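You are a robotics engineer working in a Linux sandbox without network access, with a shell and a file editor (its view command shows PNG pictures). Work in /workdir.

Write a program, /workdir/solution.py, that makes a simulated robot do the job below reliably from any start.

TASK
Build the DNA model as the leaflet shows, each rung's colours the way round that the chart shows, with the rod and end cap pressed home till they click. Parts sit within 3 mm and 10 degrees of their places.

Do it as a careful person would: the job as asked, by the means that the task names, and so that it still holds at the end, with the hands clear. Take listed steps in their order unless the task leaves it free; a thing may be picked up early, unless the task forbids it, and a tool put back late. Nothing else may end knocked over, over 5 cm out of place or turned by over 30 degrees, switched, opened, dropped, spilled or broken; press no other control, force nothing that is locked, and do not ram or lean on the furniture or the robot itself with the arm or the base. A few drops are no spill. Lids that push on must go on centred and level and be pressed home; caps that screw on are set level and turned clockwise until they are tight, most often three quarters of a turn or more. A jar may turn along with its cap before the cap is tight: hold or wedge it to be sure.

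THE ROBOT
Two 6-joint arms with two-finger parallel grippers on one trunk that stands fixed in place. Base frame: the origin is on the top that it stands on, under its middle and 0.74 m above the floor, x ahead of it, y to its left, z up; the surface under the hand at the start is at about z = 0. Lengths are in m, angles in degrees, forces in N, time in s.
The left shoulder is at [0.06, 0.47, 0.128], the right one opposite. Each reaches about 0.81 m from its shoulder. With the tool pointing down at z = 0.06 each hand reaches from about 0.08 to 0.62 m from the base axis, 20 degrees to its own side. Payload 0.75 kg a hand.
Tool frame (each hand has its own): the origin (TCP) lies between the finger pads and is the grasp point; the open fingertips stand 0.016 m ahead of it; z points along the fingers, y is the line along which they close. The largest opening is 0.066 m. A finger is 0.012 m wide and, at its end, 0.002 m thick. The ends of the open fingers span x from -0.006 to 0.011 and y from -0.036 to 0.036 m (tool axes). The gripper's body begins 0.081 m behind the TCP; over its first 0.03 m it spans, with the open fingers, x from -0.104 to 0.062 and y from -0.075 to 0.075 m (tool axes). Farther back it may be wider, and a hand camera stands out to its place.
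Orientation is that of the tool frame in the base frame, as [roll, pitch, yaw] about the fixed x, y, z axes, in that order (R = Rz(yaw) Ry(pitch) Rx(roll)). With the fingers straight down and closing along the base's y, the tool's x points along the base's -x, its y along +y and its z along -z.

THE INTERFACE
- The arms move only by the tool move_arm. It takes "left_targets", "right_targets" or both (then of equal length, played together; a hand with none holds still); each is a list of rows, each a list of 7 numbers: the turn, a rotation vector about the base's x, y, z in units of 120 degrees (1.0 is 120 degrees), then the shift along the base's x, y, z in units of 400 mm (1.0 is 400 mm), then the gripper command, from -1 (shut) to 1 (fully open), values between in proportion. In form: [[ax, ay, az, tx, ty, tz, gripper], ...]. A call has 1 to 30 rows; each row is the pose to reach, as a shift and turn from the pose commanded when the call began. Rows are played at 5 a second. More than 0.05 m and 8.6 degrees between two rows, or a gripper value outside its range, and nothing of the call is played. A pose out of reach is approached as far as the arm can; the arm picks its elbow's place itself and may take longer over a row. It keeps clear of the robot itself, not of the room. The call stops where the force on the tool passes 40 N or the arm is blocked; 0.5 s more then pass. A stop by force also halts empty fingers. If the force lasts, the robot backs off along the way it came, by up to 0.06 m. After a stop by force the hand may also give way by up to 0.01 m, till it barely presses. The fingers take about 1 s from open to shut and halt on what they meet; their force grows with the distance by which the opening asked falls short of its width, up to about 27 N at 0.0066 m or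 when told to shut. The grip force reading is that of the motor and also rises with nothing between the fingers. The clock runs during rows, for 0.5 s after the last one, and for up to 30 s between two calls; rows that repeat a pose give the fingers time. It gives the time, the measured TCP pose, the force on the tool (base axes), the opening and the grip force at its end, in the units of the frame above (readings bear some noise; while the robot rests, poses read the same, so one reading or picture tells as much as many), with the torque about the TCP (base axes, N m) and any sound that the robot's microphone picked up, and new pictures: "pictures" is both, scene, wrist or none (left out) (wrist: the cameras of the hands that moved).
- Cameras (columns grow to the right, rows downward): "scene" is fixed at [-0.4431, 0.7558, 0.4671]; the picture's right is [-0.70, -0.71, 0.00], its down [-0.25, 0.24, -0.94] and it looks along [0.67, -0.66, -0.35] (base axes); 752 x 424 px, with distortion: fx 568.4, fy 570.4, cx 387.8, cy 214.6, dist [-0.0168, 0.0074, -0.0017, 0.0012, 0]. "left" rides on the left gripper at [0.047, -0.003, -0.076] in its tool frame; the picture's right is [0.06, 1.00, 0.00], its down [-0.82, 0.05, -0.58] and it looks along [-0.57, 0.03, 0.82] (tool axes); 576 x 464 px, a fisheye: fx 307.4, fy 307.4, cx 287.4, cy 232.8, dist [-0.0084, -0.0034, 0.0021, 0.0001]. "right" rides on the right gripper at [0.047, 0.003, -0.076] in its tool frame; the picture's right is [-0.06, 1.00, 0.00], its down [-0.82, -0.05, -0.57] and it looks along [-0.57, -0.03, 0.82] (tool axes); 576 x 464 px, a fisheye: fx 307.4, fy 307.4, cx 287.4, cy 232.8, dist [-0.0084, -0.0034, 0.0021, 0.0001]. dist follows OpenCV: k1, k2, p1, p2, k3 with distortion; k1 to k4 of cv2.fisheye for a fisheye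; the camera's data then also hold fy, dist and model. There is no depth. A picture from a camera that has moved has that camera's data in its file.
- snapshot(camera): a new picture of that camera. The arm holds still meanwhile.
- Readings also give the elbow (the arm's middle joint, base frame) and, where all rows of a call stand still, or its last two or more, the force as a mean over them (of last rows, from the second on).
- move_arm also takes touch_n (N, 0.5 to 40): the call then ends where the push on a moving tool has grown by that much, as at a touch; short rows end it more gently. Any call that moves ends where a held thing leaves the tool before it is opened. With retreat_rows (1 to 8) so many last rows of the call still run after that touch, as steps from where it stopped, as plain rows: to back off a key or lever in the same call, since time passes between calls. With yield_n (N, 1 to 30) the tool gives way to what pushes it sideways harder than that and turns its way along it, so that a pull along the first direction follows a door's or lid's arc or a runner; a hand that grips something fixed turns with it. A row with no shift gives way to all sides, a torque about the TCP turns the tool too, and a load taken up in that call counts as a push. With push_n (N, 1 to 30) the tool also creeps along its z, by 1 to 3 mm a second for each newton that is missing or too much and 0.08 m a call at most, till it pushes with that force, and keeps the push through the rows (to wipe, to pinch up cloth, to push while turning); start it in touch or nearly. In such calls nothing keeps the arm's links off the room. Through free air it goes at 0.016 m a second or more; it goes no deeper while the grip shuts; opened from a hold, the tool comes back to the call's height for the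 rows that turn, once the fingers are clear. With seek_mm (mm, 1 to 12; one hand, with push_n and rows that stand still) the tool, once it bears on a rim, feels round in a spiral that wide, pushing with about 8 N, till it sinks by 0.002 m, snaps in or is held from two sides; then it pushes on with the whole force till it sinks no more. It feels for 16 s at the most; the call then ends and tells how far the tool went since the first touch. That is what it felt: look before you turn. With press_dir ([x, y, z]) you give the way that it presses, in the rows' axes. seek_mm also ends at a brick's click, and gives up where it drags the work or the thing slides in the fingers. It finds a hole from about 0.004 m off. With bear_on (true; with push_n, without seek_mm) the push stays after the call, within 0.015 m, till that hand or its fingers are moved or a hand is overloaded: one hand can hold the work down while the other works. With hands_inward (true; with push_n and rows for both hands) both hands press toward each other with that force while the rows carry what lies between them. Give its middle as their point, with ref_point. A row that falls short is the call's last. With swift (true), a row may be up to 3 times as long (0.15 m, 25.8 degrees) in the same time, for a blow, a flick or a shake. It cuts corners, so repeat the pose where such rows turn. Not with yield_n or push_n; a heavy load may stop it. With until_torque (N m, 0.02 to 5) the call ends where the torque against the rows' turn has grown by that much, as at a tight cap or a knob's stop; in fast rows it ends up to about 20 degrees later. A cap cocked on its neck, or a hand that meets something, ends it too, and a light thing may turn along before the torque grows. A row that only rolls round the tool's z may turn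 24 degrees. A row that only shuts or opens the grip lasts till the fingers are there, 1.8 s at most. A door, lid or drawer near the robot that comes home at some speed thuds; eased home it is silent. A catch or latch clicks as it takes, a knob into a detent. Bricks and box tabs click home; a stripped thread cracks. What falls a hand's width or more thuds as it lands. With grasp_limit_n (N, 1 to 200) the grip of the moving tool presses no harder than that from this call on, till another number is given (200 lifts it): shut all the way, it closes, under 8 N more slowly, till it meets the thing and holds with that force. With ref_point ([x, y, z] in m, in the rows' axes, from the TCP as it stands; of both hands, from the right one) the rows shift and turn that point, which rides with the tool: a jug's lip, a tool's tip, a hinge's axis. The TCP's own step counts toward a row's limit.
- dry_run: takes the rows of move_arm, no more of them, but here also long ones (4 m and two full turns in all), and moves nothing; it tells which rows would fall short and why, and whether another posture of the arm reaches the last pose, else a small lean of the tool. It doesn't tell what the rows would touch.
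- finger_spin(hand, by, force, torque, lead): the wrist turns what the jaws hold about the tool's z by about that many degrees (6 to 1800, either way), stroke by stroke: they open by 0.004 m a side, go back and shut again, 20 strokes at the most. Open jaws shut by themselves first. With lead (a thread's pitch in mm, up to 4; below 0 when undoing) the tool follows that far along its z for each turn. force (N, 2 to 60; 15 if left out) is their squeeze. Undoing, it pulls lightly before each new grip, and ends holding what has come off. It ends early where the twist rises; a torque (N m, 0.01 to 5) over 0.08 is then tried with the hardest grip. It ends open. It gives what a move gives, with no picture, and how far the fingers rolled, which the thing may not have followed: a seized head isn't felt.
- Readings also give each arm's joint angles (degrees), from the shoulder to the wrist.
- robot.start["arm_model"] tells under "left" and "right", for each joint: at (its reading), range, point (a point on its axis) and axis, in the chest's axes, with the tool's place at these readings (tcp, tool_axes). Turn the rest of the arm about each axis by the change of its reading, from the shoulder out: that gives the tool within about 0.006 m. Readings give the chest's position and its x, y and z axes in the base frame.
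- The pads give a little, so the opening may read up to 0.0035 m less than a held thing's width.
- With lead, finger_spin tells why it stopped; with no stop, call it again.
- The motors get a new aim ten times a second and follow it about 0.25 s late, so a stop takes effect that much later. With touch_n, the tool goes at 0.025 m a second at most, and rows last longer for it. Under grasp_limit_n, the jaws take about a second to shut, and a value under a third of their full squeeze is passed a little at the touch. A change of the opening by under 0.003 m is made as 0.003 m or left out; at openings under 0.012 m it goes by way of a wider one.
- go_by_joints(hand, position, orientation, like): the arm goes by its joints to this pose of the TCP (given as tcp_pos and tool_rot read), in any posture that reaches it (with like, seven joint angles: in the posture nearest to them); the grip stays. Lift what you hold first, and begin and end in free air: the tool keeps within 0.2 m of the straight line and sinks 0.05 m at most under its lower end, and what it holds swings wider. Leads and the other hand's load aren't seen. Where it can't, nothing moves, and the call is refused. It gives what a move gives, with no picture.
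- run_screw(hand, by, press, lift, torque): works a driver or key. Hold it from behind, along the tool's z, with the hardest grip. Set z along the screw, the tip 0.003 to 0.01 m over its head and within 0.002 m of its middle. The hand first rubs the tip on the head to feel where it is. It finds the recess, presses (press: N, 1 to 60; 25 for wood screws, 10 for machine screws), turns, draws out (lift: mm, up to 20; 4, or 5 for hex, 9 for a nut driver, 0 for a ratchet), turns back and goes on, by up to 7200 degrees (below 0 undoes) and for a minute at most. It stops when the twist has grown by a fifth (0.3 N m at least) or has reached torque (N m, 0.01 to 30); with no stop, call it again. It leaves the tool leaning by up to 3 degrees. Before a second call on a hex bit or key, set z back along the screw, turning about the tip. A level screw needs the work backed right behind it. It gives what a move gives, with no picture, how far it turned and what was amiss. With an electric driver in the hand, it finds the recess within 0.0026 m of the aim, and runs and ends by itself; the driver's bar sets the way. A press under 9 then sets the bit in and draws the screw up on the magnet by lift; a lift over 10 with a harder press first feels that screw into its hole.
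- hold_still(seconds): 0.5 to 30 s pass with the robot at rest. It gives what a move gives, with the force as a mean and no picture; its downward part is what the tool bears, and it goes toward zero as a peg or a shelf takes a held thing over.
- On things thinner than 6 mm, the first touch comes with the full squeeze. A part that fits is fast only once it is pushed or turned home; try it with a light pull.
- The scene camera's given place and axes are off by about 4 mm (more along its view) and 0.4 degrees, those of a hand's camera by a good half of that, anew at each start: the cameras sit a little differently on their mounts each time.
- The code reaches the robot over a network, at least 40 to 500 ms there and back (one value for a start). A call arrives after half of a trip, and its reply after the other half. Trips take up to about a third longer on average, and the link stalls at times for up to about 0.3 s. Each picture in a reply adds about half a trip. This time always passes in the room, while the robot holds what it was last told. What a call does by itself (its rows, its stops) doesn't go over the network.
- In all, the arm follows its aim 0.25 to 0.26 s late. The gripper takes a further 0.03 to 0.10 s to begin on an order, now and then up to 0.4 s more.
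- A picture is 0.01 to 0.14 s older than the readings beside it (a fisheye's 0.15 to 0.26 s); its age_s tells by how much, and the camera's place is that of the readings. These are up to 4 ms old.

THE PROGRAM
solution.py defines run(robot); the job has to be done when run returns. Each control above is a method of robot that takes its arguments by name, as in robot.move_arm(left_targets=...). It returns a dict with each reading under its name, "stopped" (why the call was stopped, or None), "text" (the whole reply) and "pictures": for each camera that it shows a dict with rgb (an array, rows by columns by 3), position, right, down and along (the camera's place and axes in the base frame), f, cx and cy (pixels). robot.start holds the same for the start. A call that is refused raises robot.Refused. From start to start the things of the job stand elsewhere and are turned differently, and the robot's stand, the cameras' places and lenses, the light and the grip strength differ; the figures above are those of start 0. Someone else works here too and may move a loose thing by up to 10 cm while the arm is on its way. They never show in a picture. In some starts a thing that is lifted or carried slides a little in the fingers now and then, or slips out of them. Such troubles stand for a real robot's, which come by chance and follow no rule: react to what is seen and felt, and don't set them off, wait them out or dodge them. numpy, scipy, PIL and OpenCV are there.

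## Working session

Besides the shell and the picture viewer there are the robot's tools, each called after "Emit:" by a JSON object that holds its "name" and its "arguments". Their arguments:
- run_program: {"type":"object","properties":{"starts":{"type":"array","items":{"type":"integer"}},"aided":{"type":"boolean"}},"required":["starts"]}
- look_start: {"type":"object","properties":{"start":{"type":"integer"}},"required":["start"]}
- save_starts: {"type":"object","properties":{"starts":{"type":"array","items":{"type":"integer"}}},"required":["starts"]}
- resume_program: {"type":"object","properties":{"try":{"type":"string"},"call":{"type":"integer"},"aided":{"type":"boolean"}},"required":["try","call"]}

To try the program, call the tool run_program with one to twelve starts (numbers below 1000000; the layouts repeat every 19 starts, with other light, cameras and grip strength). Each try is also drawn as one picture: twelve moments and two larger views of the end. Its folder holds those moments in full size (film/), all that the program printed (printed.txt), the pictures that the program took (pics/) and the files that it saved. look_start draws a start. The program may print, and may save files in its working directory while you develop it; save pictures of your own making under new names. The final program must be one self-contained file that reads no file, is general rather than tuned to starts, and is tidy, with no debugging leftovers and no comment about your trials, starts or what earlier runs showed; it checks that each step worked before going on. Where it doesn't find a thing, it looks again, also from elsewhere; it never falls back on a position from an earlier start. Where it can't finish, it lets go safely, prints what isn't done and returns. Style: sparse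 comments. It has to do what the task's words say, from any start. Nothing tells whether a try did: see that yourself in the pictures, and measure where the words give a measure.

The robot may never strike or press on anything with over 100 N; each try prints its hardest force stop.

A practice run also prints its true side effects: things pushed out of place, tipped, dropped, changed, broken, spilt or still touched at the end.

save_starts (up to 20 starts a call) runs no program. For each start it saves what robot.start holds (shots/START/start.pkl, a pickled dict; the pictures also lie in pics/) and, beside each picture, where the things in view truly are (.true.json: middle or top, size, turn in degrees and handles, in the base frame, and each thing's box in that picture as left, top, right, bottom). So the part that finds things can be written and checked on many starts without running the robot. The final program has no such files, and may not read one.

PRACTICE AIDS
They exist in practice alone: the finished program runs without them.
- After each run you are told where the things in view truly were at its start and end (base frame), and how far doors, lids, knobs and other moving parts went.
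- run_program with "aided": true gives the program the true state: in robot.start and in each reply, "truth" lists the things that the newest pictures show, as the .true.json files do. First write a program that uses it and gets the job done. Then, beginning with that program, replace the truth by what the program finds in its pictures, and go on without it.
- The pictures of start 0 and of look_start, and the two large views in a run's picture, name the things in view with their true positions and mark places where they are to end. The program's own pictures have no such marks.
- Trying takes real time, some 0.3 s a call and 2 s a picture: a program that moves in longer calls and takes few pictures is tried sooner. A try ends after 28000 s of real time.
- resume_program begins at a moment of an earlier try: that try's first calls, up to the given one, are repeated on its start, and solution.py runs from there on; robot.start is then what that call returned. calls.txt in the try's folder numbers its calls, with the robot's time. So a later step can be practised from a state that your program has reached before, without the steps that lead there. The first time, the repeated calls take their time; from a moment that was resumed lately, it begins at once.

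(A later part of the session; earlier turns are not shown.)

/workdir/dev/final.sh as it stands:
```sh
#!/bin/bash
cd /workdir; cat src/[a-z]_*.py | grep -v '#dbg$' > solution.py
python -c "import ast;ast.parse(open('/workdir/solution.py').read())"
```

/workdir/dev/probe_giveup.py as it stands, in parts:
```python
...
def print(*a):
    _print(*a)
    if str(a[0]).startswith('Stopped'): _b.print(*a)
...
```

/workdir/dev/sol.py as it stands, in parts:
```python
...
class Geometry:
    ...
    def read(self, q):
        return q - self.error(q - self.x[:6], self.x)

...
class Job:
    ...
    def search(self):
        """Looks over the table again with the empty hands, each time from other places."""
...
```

```bash
cd /workdir; for s in 304 310; do echo == $s; awk '/STEP 14/,/STEP 15/' runs/059_start$s/log.txt | grep -v "^TRUE\|MARKS" | cut -c1-210 | head -70; done; echo; grep -n -B14 -A12 "not where it was" runs/059_start310/log.txt | cut -c1-200
```

```text
== 304
STEP 14 red after call 513 t 915
  plan red ends 15 merit -15
  move red right (-90, 52, (47.5, 16.5, 17)) [ 0.023 -0.344  0.   ] [ 0.18  -0.256  0.   ] False
   glide right 60 [-0.7  0.1  0. ] 0.21 [-0.3 -3.8 -3.7] [-0.16  0.48 -0.25 -0.12 -0.01  0.17]
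   glide right 101 [ 1.5  1.4 -0.4] 0.5 [0.4 0.4 2.3] [ 0.1   0.54  0.28  0.09 -0.1   0.13]
   517 fit red share 0.68 138 [ 0.5  1.2 -0.7  0.  -0.  -0.1]
   glide right 43 [-0.1 -1.   0.2] 0.21 [-0.2  1.2  1.4] [-0.21  0.43  0.33 -0.13 -0.1   0.2 ]
   glide right 8 [-0.2  0.8 -0.1] 0.17 [0.  1.6 2.1] [ 0.27  0.51  0.28 -0.13 -0.1   0.2 ]
   glide right 5 [-0.5  0.6  0.1] 0.15 [1.2 0.8 0.7] [ 0.27  0.51  0.29  0.01 -0.09  0.2 ]
   glide right 4 [ 0.  -0.3  0.5] 0.23 [0.7 0.7 2. ] [ 0.12  0.44  0.33  0.13 -0.08  0.15]
   opening 0.0122 [ 0.   0.3  1.1  0.2  0.2 -0.1]
   glide right 80 [0.9 0.5 0. ] 0.38 [-0.9  0.4 -3.6] [-0.07 -0.4  -0.33 -0.04  0.1  -0.1 ]
   glide right 79 [-0.6 -2.1 -0.8] 0.44 [-0.1  1.4  1.8] [-0.13  0.63  0.33  0.01 -0.1   0.2 ]
   glide right 17 [-0.3  0.4  0.7] 0.28 [1.1 1.6 1.4] [ 0.27  0.68  0.23 -0.08  0.05  0.2 ]
   glide right 7 [0.3 0.4 0. ] 0.3 [0.6 0.9 0.2] [ 0.2   0.65  0.22  0.13 -0.1   0.2 ]
   glide right 6 [ 0.  -0.8 -0.1] 0.1 [1.2 0.1 3.6] [ 0.15  0.63  0.33  0.09 -0.1   0.2 ]
   glide right 60 [0.5 1.4 1.1] 0.38 [-2.3 -5.   0.5] [ 0.27  0.71 -0.33  0.09  0.1  -0.2 ]
  plan red ends 15 merit 11
  move red right (-4, 48, (0, 0, 12.5)) [ 0.18  -0.255  0.   ] [ 0.126 -0.015  0.22 ] True
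   glide right 80 [ 0.4 -1.  -1. ] 0.36 [ 0.4 -1.  -2.7] [ 0.1  -0.69 -0.16 -0.09 -0.09 -0.14]
   glide right 39 [0.6 0.8 0.7] 0.57 [-0.4  0.5  1.9] [-0.27  0.43  0.31 -0.13 -0.1   0.2 ]
   537 fit red share 0.77 127 [-0.2 -2.1 -0.6 -0.   0.1 -1.8]
   glide right 43 [ 0.  -0.7  0.4] 0.32 [-0.3  1.8  1.7] [-0.27  0.45  0.3  -0.02 -0.01  0.04]
   glide right 7 [-0.1  0.1  0.2] 0.41 [-1.6  1.   2. ] [-0.27  0.47  0.21  0.05  0.   -0.02]
   glide right 5 [-0.4  0.   0.2] 0.18 [-0.7 -1.   2.2] [-0.22  0.44  0.26 -0.13 -0.1   0.13]
   glide right 4 [ 0.8 -0.5 -0.2] 0.26 [-0.3  1.1  2.3] [-0.27  0.46  0.33 -0.13 -0.1   0.07]
   opening 0.0268 [ 0.1  0.3  0.3 -0.1  0.2  0. ]
   REPLY 543 {'heard': 'thud', 'stopped in row 6 (right hand)': 'the held thing left the tool; the commanded pose is now the measured one'}
time: 970.9
left_tcp_pos: [0.3049, 0.4263, 0.3258]
left_tool_rot: [177.6, 1.1, -176.1]
left_wrist_force: [0.9, 0.2, -0.5]
left_moment: [0.01, -0.02, 0.02]
left_grip_width: 0.0498
left_gripper_force: 0.0
left_joint angles: [12.2, -18.3, 0.0, 90.1, -2.8, 107.9, 15.2]
left_elbow: [0.0231, 0.4779, 0.4321]
right_tcp_pos: [0.1708, -0.2428, 0.1378]
right_tool_rot: [-177.9, -43.1, -4.5]
right_wrist_force: [-0.8, 0.7, -3.2]
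right_moment: [0.07, 0.02, 0.03]
right_grip_width: 0.0
right_gripper_force: 18.9
right_joint angles: [96.4, -16.5, 0.0, 136.3, -44.9, 73.6, -61.5]
right_elbow: [0.0631, -0.4981, 0.433]
right joints allow a turn about the tool's z of: [230.0, -110.0]
chest position: [0.0, -0.0, 0.1281]
chest axes: [[1.0, 0.0, 0.0], [0.0, 1.0, 0.0], [0.0, 0.0, 1.0]]
heard: thud
stopped in row 6 (right hand): the held thing left the tool; the commanded pose is now the measured one
  TROUBLE red stopped in row 6 (right hand): the held thing left the tool; the commanded pose is now the measured one
  LOST red [ 0.18  -0.259  0.119] 0.0
locate foot 0.5
  ways [[1.81, 0.68], [0.76, 0.49]]
   new red [ 0.183 -0.269  0.   ] True
  SEARCH [('cap', 0.09, 0.32), ('red', 0.18, -0.27)]
   572 fit red share 0.00 0 [0. 0. 0. 0. 0. 0.]
   574 fit red share 0.00 0 [0. 0. 0. 0. 0. 0.]
   576 fit red share 0.00 0 [0. 0. 0. 0. 0. 0.]
   578 fit red share 0.00 0 [0. 0. 0. 0. 0. 0.]
   settle red 0 2 [ 0.1823 -0.2679  0.0082] 0.69 0 [  0  63 172 118]
      joint [ 0.1828 -0.2685  0.0091] 2
  plan red ends 15 merit 7
  move red right (163, 90, (0, 0, 12.5)) [ 0.183 -0.269  0.   ] [ 0.212 -0.16   0.   ] False
   580 fit red share 0.63 100 [ 0.6 -0.6 -0.3 -0.   0.   0.2]
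   glide right 43 [-0.5 -1.8 -0.6] 0.41 [ 0.  -1.   1.7] [ 0.13  0.43  0.33  0.02 -0.04 -0.2 ]
   glide right 8 [ 0.7 -0.1  0.2] 0.36 [1.5 0.7 1.5] [-0.27  0.4   0.33  0.13 -0.1  -0.19]
   glide right 5 [ 0.1 -0.7 -0.4] 0.33 [0.7 1.  1.4] [-0.23  0.43  0.33 -0.02 -0.1  -0.01]
   glide right 4 [-0.7  0.6  0.3] 0.21 [0.2 0.8 1.2] [ 0.27  0.46  0.29 -0.05 -0.03  0.13]
   opening 0.0263 [-0.  -0.6  1.2 -0.  -0.3 -0.1]
== 310
STEP 14 red after call 523 t 918
  plan red ends 15 merit 4
  move red right (11, 48, (0, 0, 12.5)) [ 0.176 -0.353  0.   ] [ 0.244 -0.288  0.   ] False
   526 fit red share 0.80 156 [-0.8 -1.8 -0.2  0.   0.   0.2]
   glide right 45 [-0.1 -0.2  0.1] 0.33 [ 1.  -0.8  1.7] [ 0.2   0.44  0.33  0.13 -0.1  -0.2 ]
   glide right 7 [ 0.2 -0.8 -0. ] 0.13 [ 1.  -1.2  1.7] [ 0.19  0.45  0.33  0.08 -0.09 -0.19]
   glide right 5 [0.4 0.  0.1] 0.36 [0.4 0.  0.9] [ 0.27  0.38  0.31  0.06 -0.1  -0.06]
   glide right 4 [-0.5  0.4 -1.2] 0.37 [1.7 0.3 2.6] [ 0.27  0.44  0.33  0.13 -0.1   0.15]
   opening 0.0264 [ 0.4 -0.4 -0.9  0.1  0.3 -0.1]
   glide right 40 [1.3 0.6 0.5] 0.52 [-1.  -0.4 -3.2] [ 0.1  -0.27 -0.33 -0.07  0.1   0.2 ]
   REPLY 533 {'stopped in row 5 (right hand)': 'the held thing left the tool; the commanded pose is now the measured one'}
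time: 948.3
left_tcp_pos: [0.3013, 0.4224, 0.3219]
left_tool_rot: [178.0, 1.5, -178.2]
left_wrist_force: [-1.0, -0.3, -0.5]
left_moment: [0.02, -0.07, -0.01]
left_grip_width: 0.0505
left_gripper_force: 0.0
left_joint angles: [13.0, -19.4, 0.0, 91.8, -2.4, 106.7, 14.1]
left_elbow: [0.0181, 0.4801, 0.431]
right_tcp_pos: [0.2379, -0.3075, 0.0876]
right_tool_rot: [179.3, -44.8, 172.6]
right_wrist_force: [1.6, 0.4, -0.1]
right_moment: [-0.01, 0.07, -0.04]
right_grip_width: 0.0
right_gripper_force: 24.1
right_joint angles: [24.1, 9.9, 0.0, 117.9, 22.3, 92.0, 24.3]
right_elbow: [0.1612, -0.425, 0.4131]
right joints allow a turn about the tool's z of: [150.0, -200.0]
chest position: [0.0001, -0.0, 0.1278]
chest axes: [[1.0, 0.0, 0.0], [0.0, 1.0, 0.0], [0.0, 0.0, 1.0]]
stopped in row 5 (right hand): the held thing left the tool; the commanded pose is now the measured one
  TROUBLE red stopped in row 5 (right hand): the held thing left the tool; the commanded pose is now the measured one
  LOST red [ 0.233 -0.306  0.064] 0.0
locate foot 0.47
  ways [[4.23, 0.42], [5.41, 0.64]]
   new red [ 0.258 -0.279  0.   ] True
  SEARCH [('cap', 0.12, 0.26), ('red', 0.26, -0.28)]
   moved red [ 0.25  -0.276  0.   ] True
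   562 fit red share 0.00 0 [0. 0. 0. 0. 0. 0.]
   564 fit red share 0.00 0 [0. 0. 0. 0. 0. 0.]
   moved red [ 0.258 -0.282  0.   ] True
   566 fit red share 0.00 0 [0. 0. 0. 0. 0. 0.]
   moved red [ 0.256 -0.271  0.   ] True
   568 fit red share 0.00 0 [0. 0. 0. 0. 0. 0.]
   settle red 1 168 [ 0.2568 -0.2766  0.0122] 0.45 0 [52  0 72 85]
      joint [ 0.257  -0.2763  0.0129] 165
  plan red ends 15 merit 7
  move red right (0, 228, (27, 0, 5)) [ 0.257 -0.276  0.022] [0.369 0.043 0.041] False
   glide right 38 [ 0.7 -0.5 -0.3] 0.18 [-0.3  1.2  1.9] [-0.27  0.46  0.33 -0.13 -0.1   0.2 ]
   571 fit red share 0.00 0 [0. 0. 0. 0. 0. 0.]
   glide right 44 [-0.9 -0.  -0.9] 0.14 [-0.6  0.5  1.8] [-0.18  0.48  0.33 -0.13 -0.1   0.2 ]
   glide right 7 [ 0.1  0.8 -0. ] 0.18 [-0.8  0.9  1.8] [-0.27  0.49  0.29 -0.13 -0.1   0.2 ]
   glide right 5 [ 0.1 -0.2 -0.1] 0.34 [-0.2  1.5  2.3] [-0.24  0.49  0.33 -0.13 -0.06  0.19]
   glide right 4 [ 0.1 -0.3  0.3] 0.28 [-0.2  0.9  2.5] [-0.27  0.49  0.27 -0.03 -0.    0.08]
   opening 0.0191 [0.  0.1 1.4 0.1 0.3 0.2]
   glide right 80 [0.4 1.  1.6] 0.26 [ 0.5  0.9 -2.7] [-0.19 -0.44 -0.33  0.13  0.1  -0.2 ]
   glide right 280 [ 2.  -2.  -3.2] 0.52 [-0.4 -0.8  1.9] [ 0.15  0.84 -0.23  0.    0.03 -0.19]
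   glide right 19 [0.8 0.3 0.5] 0.27 [-3.3 -1.9  2.4] [-0.27  0.84 -0.33  0.13  0.07 -0.2 ]
   glide right 8 [0.7 0.6 0.8] 0.24 [-3.3 -2.2  1.9] [-0.27  0.84 -0.33  0.13  0.1  -0.16]
   glide right 5 [-1.3 -0.3 -2.2] 0.48 [-3.9 -2.7  3.6] [-0.24  0.85 -0.3  -0.02  0.07 -0.13]
   glide right 60 [-2.4  0.4 -2.3] 0.24 [ 3.9  2.7 -2.8] [-0.18 -0.8   0.33  0.01  0.04 -0.2 ]
   glide right 20 [0.7 0.3 0.3] 0.49 [ 5.3  3.  -3.2] [-0.19 -0.81  0.26 -0.13 -0.1   0.2 ]
   590 fit red share 0.00 0 [0. 0. 0. 0. 0. 0.]
  TROUBLE red it is not in sight
locate foot 0.41
  ways [[4.56, 0.46], [5.53, 0.67]]
   new red [0.435 0.042 0.   ] True
   moved red [0.433 0.047 0.   ] True
  SEARCH [('cap', 0.12, 0.26), ('red', 0.43, 0.05)]

263-   glide right 9 [ 0.8 -0.2  0.8] 0.26 [ 0.4 -0.1  1.4] [-0.27  0.85  0.33  0.11 -0.1  -0.2 ]
264-   glide right 4 [ 1. -0.  1.] 0.13 [2.1 2.  1.7] [-0.27  0.94  0.18  0.13 -0.01 -0.17]
265-   glide right 3 [ 0.7 -0.2 -0.7] 0.19 [-1.5 -0.6  0.9] [-0.27  0.92  0.33  0.13 -0.1  -0.11]
266-   opening 0.0267 [-0.   0.6  0.2  0.   0.  -0. ]
267-   glide right 20 [-0.3  0.6 -1.4] 0.21 [-0.8 -0.8 -2.8] [-0.15 -0.82 -0.33 -0.04  0.1  -0.06]
268-   glide right 17 [-1.3  0.4  0.9] 0.62 [0.  0.5 1.7] [-0.13  0.58  0.33 -0.01 -0.1   0.18]
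269-   glide right 7 [-0.6  1.   0.8] 0.27 [0.5 0.7 1.8] [ 0.27  0.61  0.33 -0.13 -0.1   0.2 ]
270-   glide right 5 [ 0.7  0.2 -0.2] 0.37 [ 0.8 -0.4  4.7] [ 0.23  0.67  0.33 -0.05 -0.1   0.2 ]
271-   glide right 60 [ 0.4  1.4 -1. ] 0.3 [ 0.8 -0.5 -3.3] [ 0.01 -0.45 -0.33  0.13  0.1  -0.11]
272-  plan yellow ends 15 merit 13
273-  move yellow right (169, 48, (0, 0, 12.5)) [ 0.275 -0.16   0.   ] [ 0.246 -0.025  0.109] True
274-   glide right 20 [ 0.  -0.2 -0.6] 0.04 [ 0.9 -0.8 -2.7] [-0.04 -0.64 -0.28  0.13  0.05 -0.18]
275-   254 fit yellow share 0.11 21 [ 1.3 -0.8 -0.  -0.   0.   1.5]
276-   MARKS yellow [np.float64(0.4375), np.float64(0.4375)]
277:  TROUBLE yellow it is not where it was
278-TRUE foot [0.244, -0.025] -81 | nam:z11,a180,t0,d46 bla:z30,a145,t0,d0 red:z46,a1,t0,d0 red:z62,a216,t0,d0 yel:z78,a72,t0,d0 yel:z94,a288,t0,d0 cen:z12,a63,t0,d0
279-locate foot 0.51
280-  ways [[3.7, 0.46], [5.02, 0.72]]
281-   new yellow [ 0.269 -0.153  0.   ] True
282-  SEARCH [('cap', 0.12, 0.26), ('red', 0.18, -0.35), ('red', 0.22, 0.24), ('red', 0.27, -0.25), ('red', 0.42, 0.09), ('yellow', 0.14, 0.35), ('yellow', 0.27, -0.15), ('yellow', 0.4, -0.14), ('yell
283-   282 fit yellow share 0.00 0 [0. 0. 0. 0. 0. 0.]
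284-   glide right 19 [0.3 0.7 0.3] 0.09 [0.3 0.6 1.7] [ 0.26  0.58  0.22 -0.1  -0.02  0.16]
285-   moved yellow [ 0.406 -0.144 -0.   ] False
286-   286 fit yellow share 0.00 0 [0. 0. 0. 0. 0. 0.]
287-   288 fit yellow share 0.00 0 [0. 0. 0. 0. 0. 0.]
288-   glide right 18 [-0.5 -0.8 -0.4] 0.61 [-0.9  0.7  1.5] [-0.21  0.57  0.33 -0.07 -0.05  0.2 ]
289-   291 fit yellow share 0.00 0 [0. 0. 0. 0. 0. 0.]
```

```bash
cd /workdir; python3 - <<'EOF'
import glob,re
for d in sorted(glob.glob('runs/0[2-5]*_start*/log.txt')):
    L=open(d).read().split('\n')
    if any(l.startswith('DROP') for l in L): continue
    step=mv=op=None
    for l in L:
        if l.startswith('STEP'): step=l.split()[1]
        if l.startswith('  move '): mv=l.strip()
        if l.startswith('   opening'): op=l.strip()
        if 'TROUBLE' in l and 'left the tool' in l:
            s=int(d.split('start')[1].split('/')[0])
            print(d[5:17].rstrip('/l'),s%19,step,re.search(r'row \d+',l).group(0),mv[5:100],op[8:14])
EOF
```

```text
022_start0 0 11 row 5 red left (-4, 48, (0, 0, 12.5)) [0.347 0.359 0.   ] [ 0.127 -0.012  0.173] True 0.0268
027_start35 16 15 row 9 cap left (0, 75, (0, 0, 15)) [0.272 0.26  0.   ] [0.199 0.039 0.241] True 0.023 
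027_start37 18 11 row 8 red left (11, 48, (0, 0, 12.5)) [0.308 0.16  0.   ] [ 0.259 -0.025  0.172] True 0.0267
033_start4 4 11 row 5 red left (-11, 48, (0, 0, 12.5)) [0.148 0.283 0.   ] [0.423 0.034 0.173] True 0.0261
038_start38 0 10 row 8 red right (-11, 48, (0, 0, 12.5)) [0.277 0.128 0.   ] [ 0.127 -0.014  0.158] True 0.0266
040_start50 12 8 row 4 red left (163, 48, (0, 0, 12.5)) [0.469 0.356 0.   ] [ 0.226 -0.041  0.126] True 0.0266
040_start50 12 9 row 5 yellow right (197, 48, (0, 0, 12.5)) [ 0.356 -0.17   0.   ] [ 0.226 -0.042  0.142] True 0.0262
044_start74 17 12 row 4 yellow left (4, 48, (0, 0, 12.5)) [ 0.439 -0.025  0.   ] [ 0.191 -0.039  0.189] True 0.0269
049_start84 8 4 row 3 red right (11, 48, (0, 0, 12.5)) [0.267 0.093 0.   ] [ 0.328 -0.136  0.062] True 0.0264
050_start88 12 14 row 5 red left (184, 48, (0, 0, 12.5)) [0.275 0.32  0.   ] [ 0.227 -0.042  0.221] True 0.0268
052_start97 2 8 row 5 red left (184, 48, (0, 0, 12.5)) [0.137 0.315 0.   ] [ 0.242 -0.006  0.125] True 0.0269
053_start213 4 3 row 6 red left (4, 48, (0, 0, 12.5)) [0.148 0.284 0.   ] [0.422 0.034 0.047] True 0.0266
053_start214 5 4 row 22 red right (4, 48, (0, 0, 12.5)) [ 0.231 -0.213  0.   ] [0.136 0.048 0.063] True 0.0269
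055_start227 18 7 row 3 yellow left (197, 48, (0, 0, 12.5)) [0.381 0.364 0.   ] [ 0.259 -0.024  0.109] True 0.0262
055_start258 11 6 row 4 yellow right (184, 90, (0, 0, 12.5)) [ 0.417 -0.188  0.   ] [ 0.308 -0.096  0.   ] False 0.027 
055_start258 11 12 row 2 yellow right (184, 75, (0, 0, 12.5)) [ 0.431 -0.326  0.   ] [ 0.372 -0.288  0.   ] False 0.027 
059_start304 0 14 row 6 red right (-4, 48, (0, 0, 12.5)) [ 0.18  -0.255  0.   ] [ 0.126 -0.015  0.22 ] True 0.0268
059_start310 6 14 row 5 red right (11, 48, (0, 0, 12.5)) [ 0.176 -0.353  0.   ] [ 0.244 -0.288  0.   ] False 0.0264
```

```bash
cd /workdir; sed -n 252,300p runs/059_start310/log.txt | cut -c1-200; ls runs/059_start310/ov25* runs/059_start310/ov24*; grep -c "not where it was" runs/0[45]*/log.txt | grep -v ":0"
```

```text
   234 fit yellow share 0.81 0 [-0.4  0.1 -0.6  0.1  0.5 -0.4]
   THERE yellow 0.227 0.25
   CHECK yellow [-0.4  0.1 -0.6  0.1  0.5 -0.4] False
TRUE foot [0.244, -0.025] -81 | nam:z11,a180,t0,d46 bla:z30,a145,t0,d0 red:z46,a1,t0,d0 red:z62,a216,t0,d0 yel:z78,a72,t0,d0 yel:z94,a288,t0,d0 cen:z12,a63,t0,d0
STEP 7 yellow after call 234 t 411
  plan yellow ends 15 merit 8
  move yellow right (4, 90, (0, 0, 12.5)) [ 0.422 -0.031  0.   ] [ 0.276 -0.16   0.   ] False
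   glide right 180 [2.3 0.9 2.2] 0.19 [-0.2 -3.4 -3.6] [ 0.15  0.6  -0.33  0.13  0.1  -0.2 ]
   238 fit yellow share 0.43 78 [-0.6 -0.  -0.2  0.  -0.  -0.1]
   MARKS yellow [np.float64(1.0), np.float64(0.75)]
   glide right 46 [-0.9 -2.  -1.8] 0.53 [1.1 0.6 2.2] [-0.26  0.89  0.33  0.13 -0.1  -0.2 ]
   glide right 9 [ 0.8 -0.2  0.8] 0.26 [ 0.4 -0.1  1.4] [-0.27  0.85  0.33  0.11 -0.1  -0.2 ]
   glide right 4 [ 1. -0.  1.] 0.13 [2.1 2.  1.7] [-0.27  0.94  0.18  0.13 -0.01 -0.17]
   glide right 3 [ 0.7 -0.2 -0.7] 0.19 [-1.5 -0.6  0.9] [-0.27  0.92  0.33  0.13 -0.1  -0.11]
   opening 0.0267 [-0.   0.6  0.2  0.   0.  -0. ]
   glide right 20 [-0.3  0.6 -1.4] 0.21 [-0.8 -0.8 -2.8] [-0.15 -0.82 -0.33 -0.04  0.1  -0.06]
   glide right 17 [-1.3  0.4  0.9] 0.62 [0.  0.5 1.7] [-0.13  0.58  0.33 -0.01 -0.1   0.18]
   glide right 7 [-0.6  1.   0.8] 0.27 [0.5 0.7 1.8] [ 0.27  0.61  0.33 -0.13 -0.1   0.2 ]
   glide right 5 [ 0.7  0.2 -0.2] 0.37 [ 0.8 -0.4  4.7] [ 0.23  0.67  0.33 -0.05 -0.1   0.2 ]
   glide right 60 [ 0.4  1.4 -1. ] 0.3 [ 0.8 -0.5 -3.3] [ 0.01 -0.45 -0.33  0.13  0.1  -0.11]
  plan yellow ends 15 merit 13
  move yellow right (169, 48, (0, 0, 12.5)) [ 0.275 -0.16   0.   ] [ 0.246 -0.025  0.109] True
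   glide right 20 [ 0.  -0.2 -0.6] 0.04 [ 0.9 -0.8 -2.7] [-0.04 -0.64 -0.28  0.13  0.05 -0.18]
   254 fit yellow share 0.11 21 [ 1.3 -0.8 -0.  -0.   0.   1.5]
   MARKS yellow [np.float64(0.4375), np.float64(0.4375)]
  TROUBLE yellow it is not where it was
TRUE foot [0.244, -0.025] -81 | nam:z11,a180,t0,d46 bla:z30,a145,t0,d0 red:z46,a1,t0,d0 red:z62,a216,t0,d0 yel:z78,a72,t0,d0 yel:z94,a288,t0,d0 cen:z12,a63,t0,d0
locate foot 0.51
  ways [[3.7, 0.46], [5.02, 0.72]]
   new yellow [ 0.269 -0.153  0.   ] True
  SEARCH [('cap', 0.12, 0.26), ('red', 0.18, -0.35), ('red', 0.22, 0.24), ('red', 0.27, -0.25), ('red', 0.42, 0.09), ('yellow', 0.14, 0.35), ('yellow', 0.27, -0.15), ('yellow', 0.4, -0.14), ('yellow',
   282 fit yellow share 0.00 0 [0. 0. 0. 0. 0. 0.]
   glide right 19 [0.3 0.7 0.3] 0.09 [0.3 0.6 1.7] [ 0.26  0.58  0.22 -0.1  -0.02  0.16]
   moved yellow [ 0.406 -0.144 -0.   ] False
   286 fit yellow share 0.00 0 [0. 0. 0. 0. 0. 0.]
   288 fit yellow share 0.00 0 [0. 0. 0. 0. 0. 0.]
   glide right 18 [-0.5 -0.8 -0.4] 0.61 [-0.9  0.7  1.5] [-0.21  0.57  0.33 -0.07 -0.05  0.2 ]
   291 fit yellow share 0.00 0 [0. 0. 0. 0. 0. 0.]
   settle yellow 0 1 [ 0.2681 -0.1536  0.0092] 0.65 0 [  0  63 194 118]
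      joint [ 0.2686 -0.1537  0.0088] 1
  plan yellow ends 15 merit 10
  move yellow right (163, 48, (0, 0, 12.5)) [ 0.269 -0.154  0.   ] [ 0.246 -0.025  0.11 ] True
   293 fit yellow share 0.55 109 [ 0.2  0.   0.  -0.   0.   0. ]
   MARKS yellow [np.float64(1.0), np.float64(0.8125)]
   glide right 44 [0.2 2.2 1.9] 0.77 [-1.4 -2.8  0.2] [-0.2   0.52 -0.33 -0.13 -0.    0.2 ]
   glide right 7 [ 0.4 -0.2  1.1] 0.52 [-0.8 -3.2  2.3] [-0.27  0.46 -0.33  0.08 -0.08 -0.2 ]
   glide right 5 [-0.6  0.1 -1.1] 0.22 [-1.4 -4.   0. ] [-0.2   0.55 -0.31 -0.13 -0.05 -0.05]
   glide right 5 [-0.6 -0.   0.7] 0.25 [-1.3 -2.7  2.7] [-0.22  0.5  -0.33 -0.   -0.05  0.2 ]
   opening 0.0261 [ 0.7 -0.6  1.2  0.1  0.1 -0. ]
runs/059_start310/ov254_v.jpg
runs/043_start65/log.txt:1
runs/043_start68/log.txt:1
runs/044_start65/log.txt:1
runs/052_start98/log.txt:1
runs/054_start220/log.txt:1
runs/057_start235/log.txt:1
runs/059_start310/log.txt:1ls: cannot access 'runs/059_start310/ov24*': No such file or directory
```

View /workdir/runs/059_start310/ov254_v.jpg

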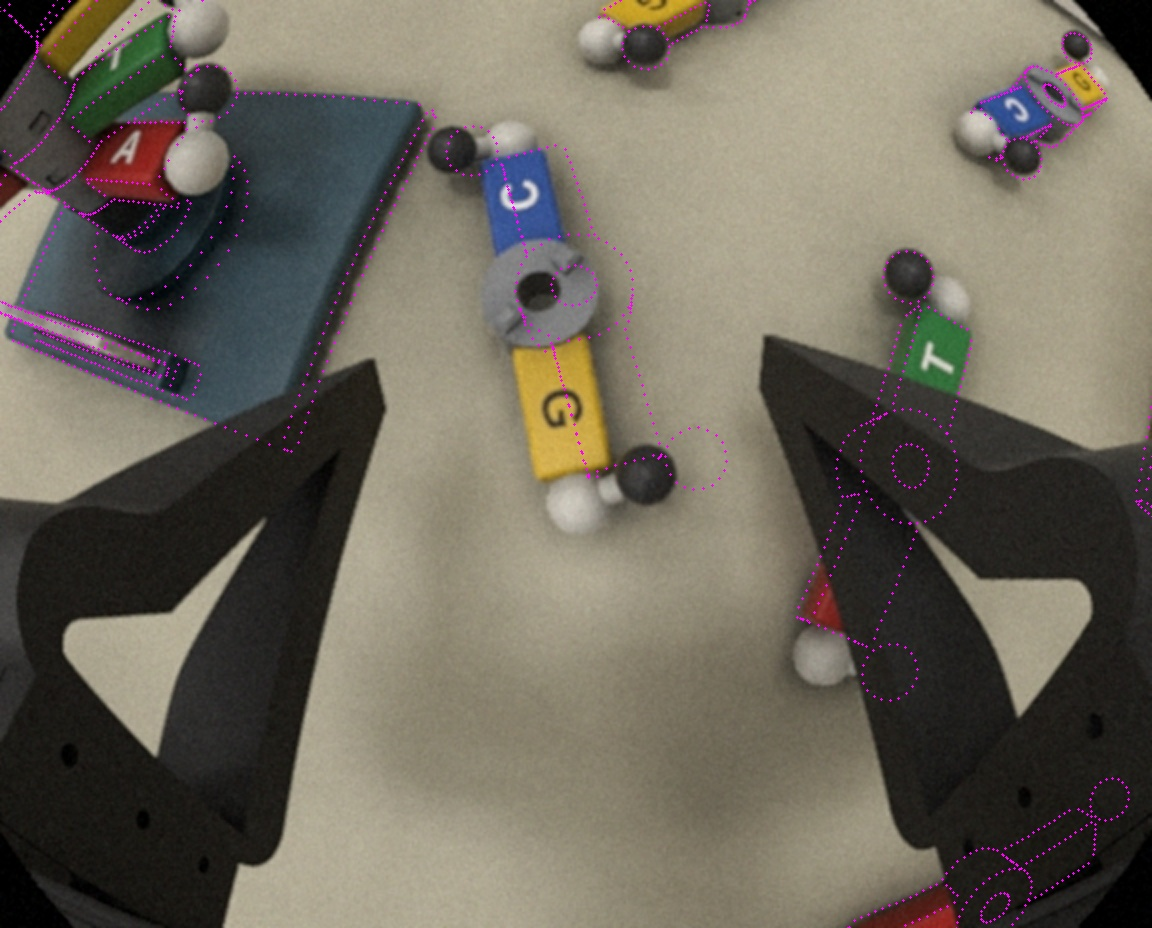

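```bash
cd /workdir; dev/final.sh; cmp solution.py bak/final_058.py && cmp solution.py runs/058_start300/solution.py && echo same
```

```text
same
```

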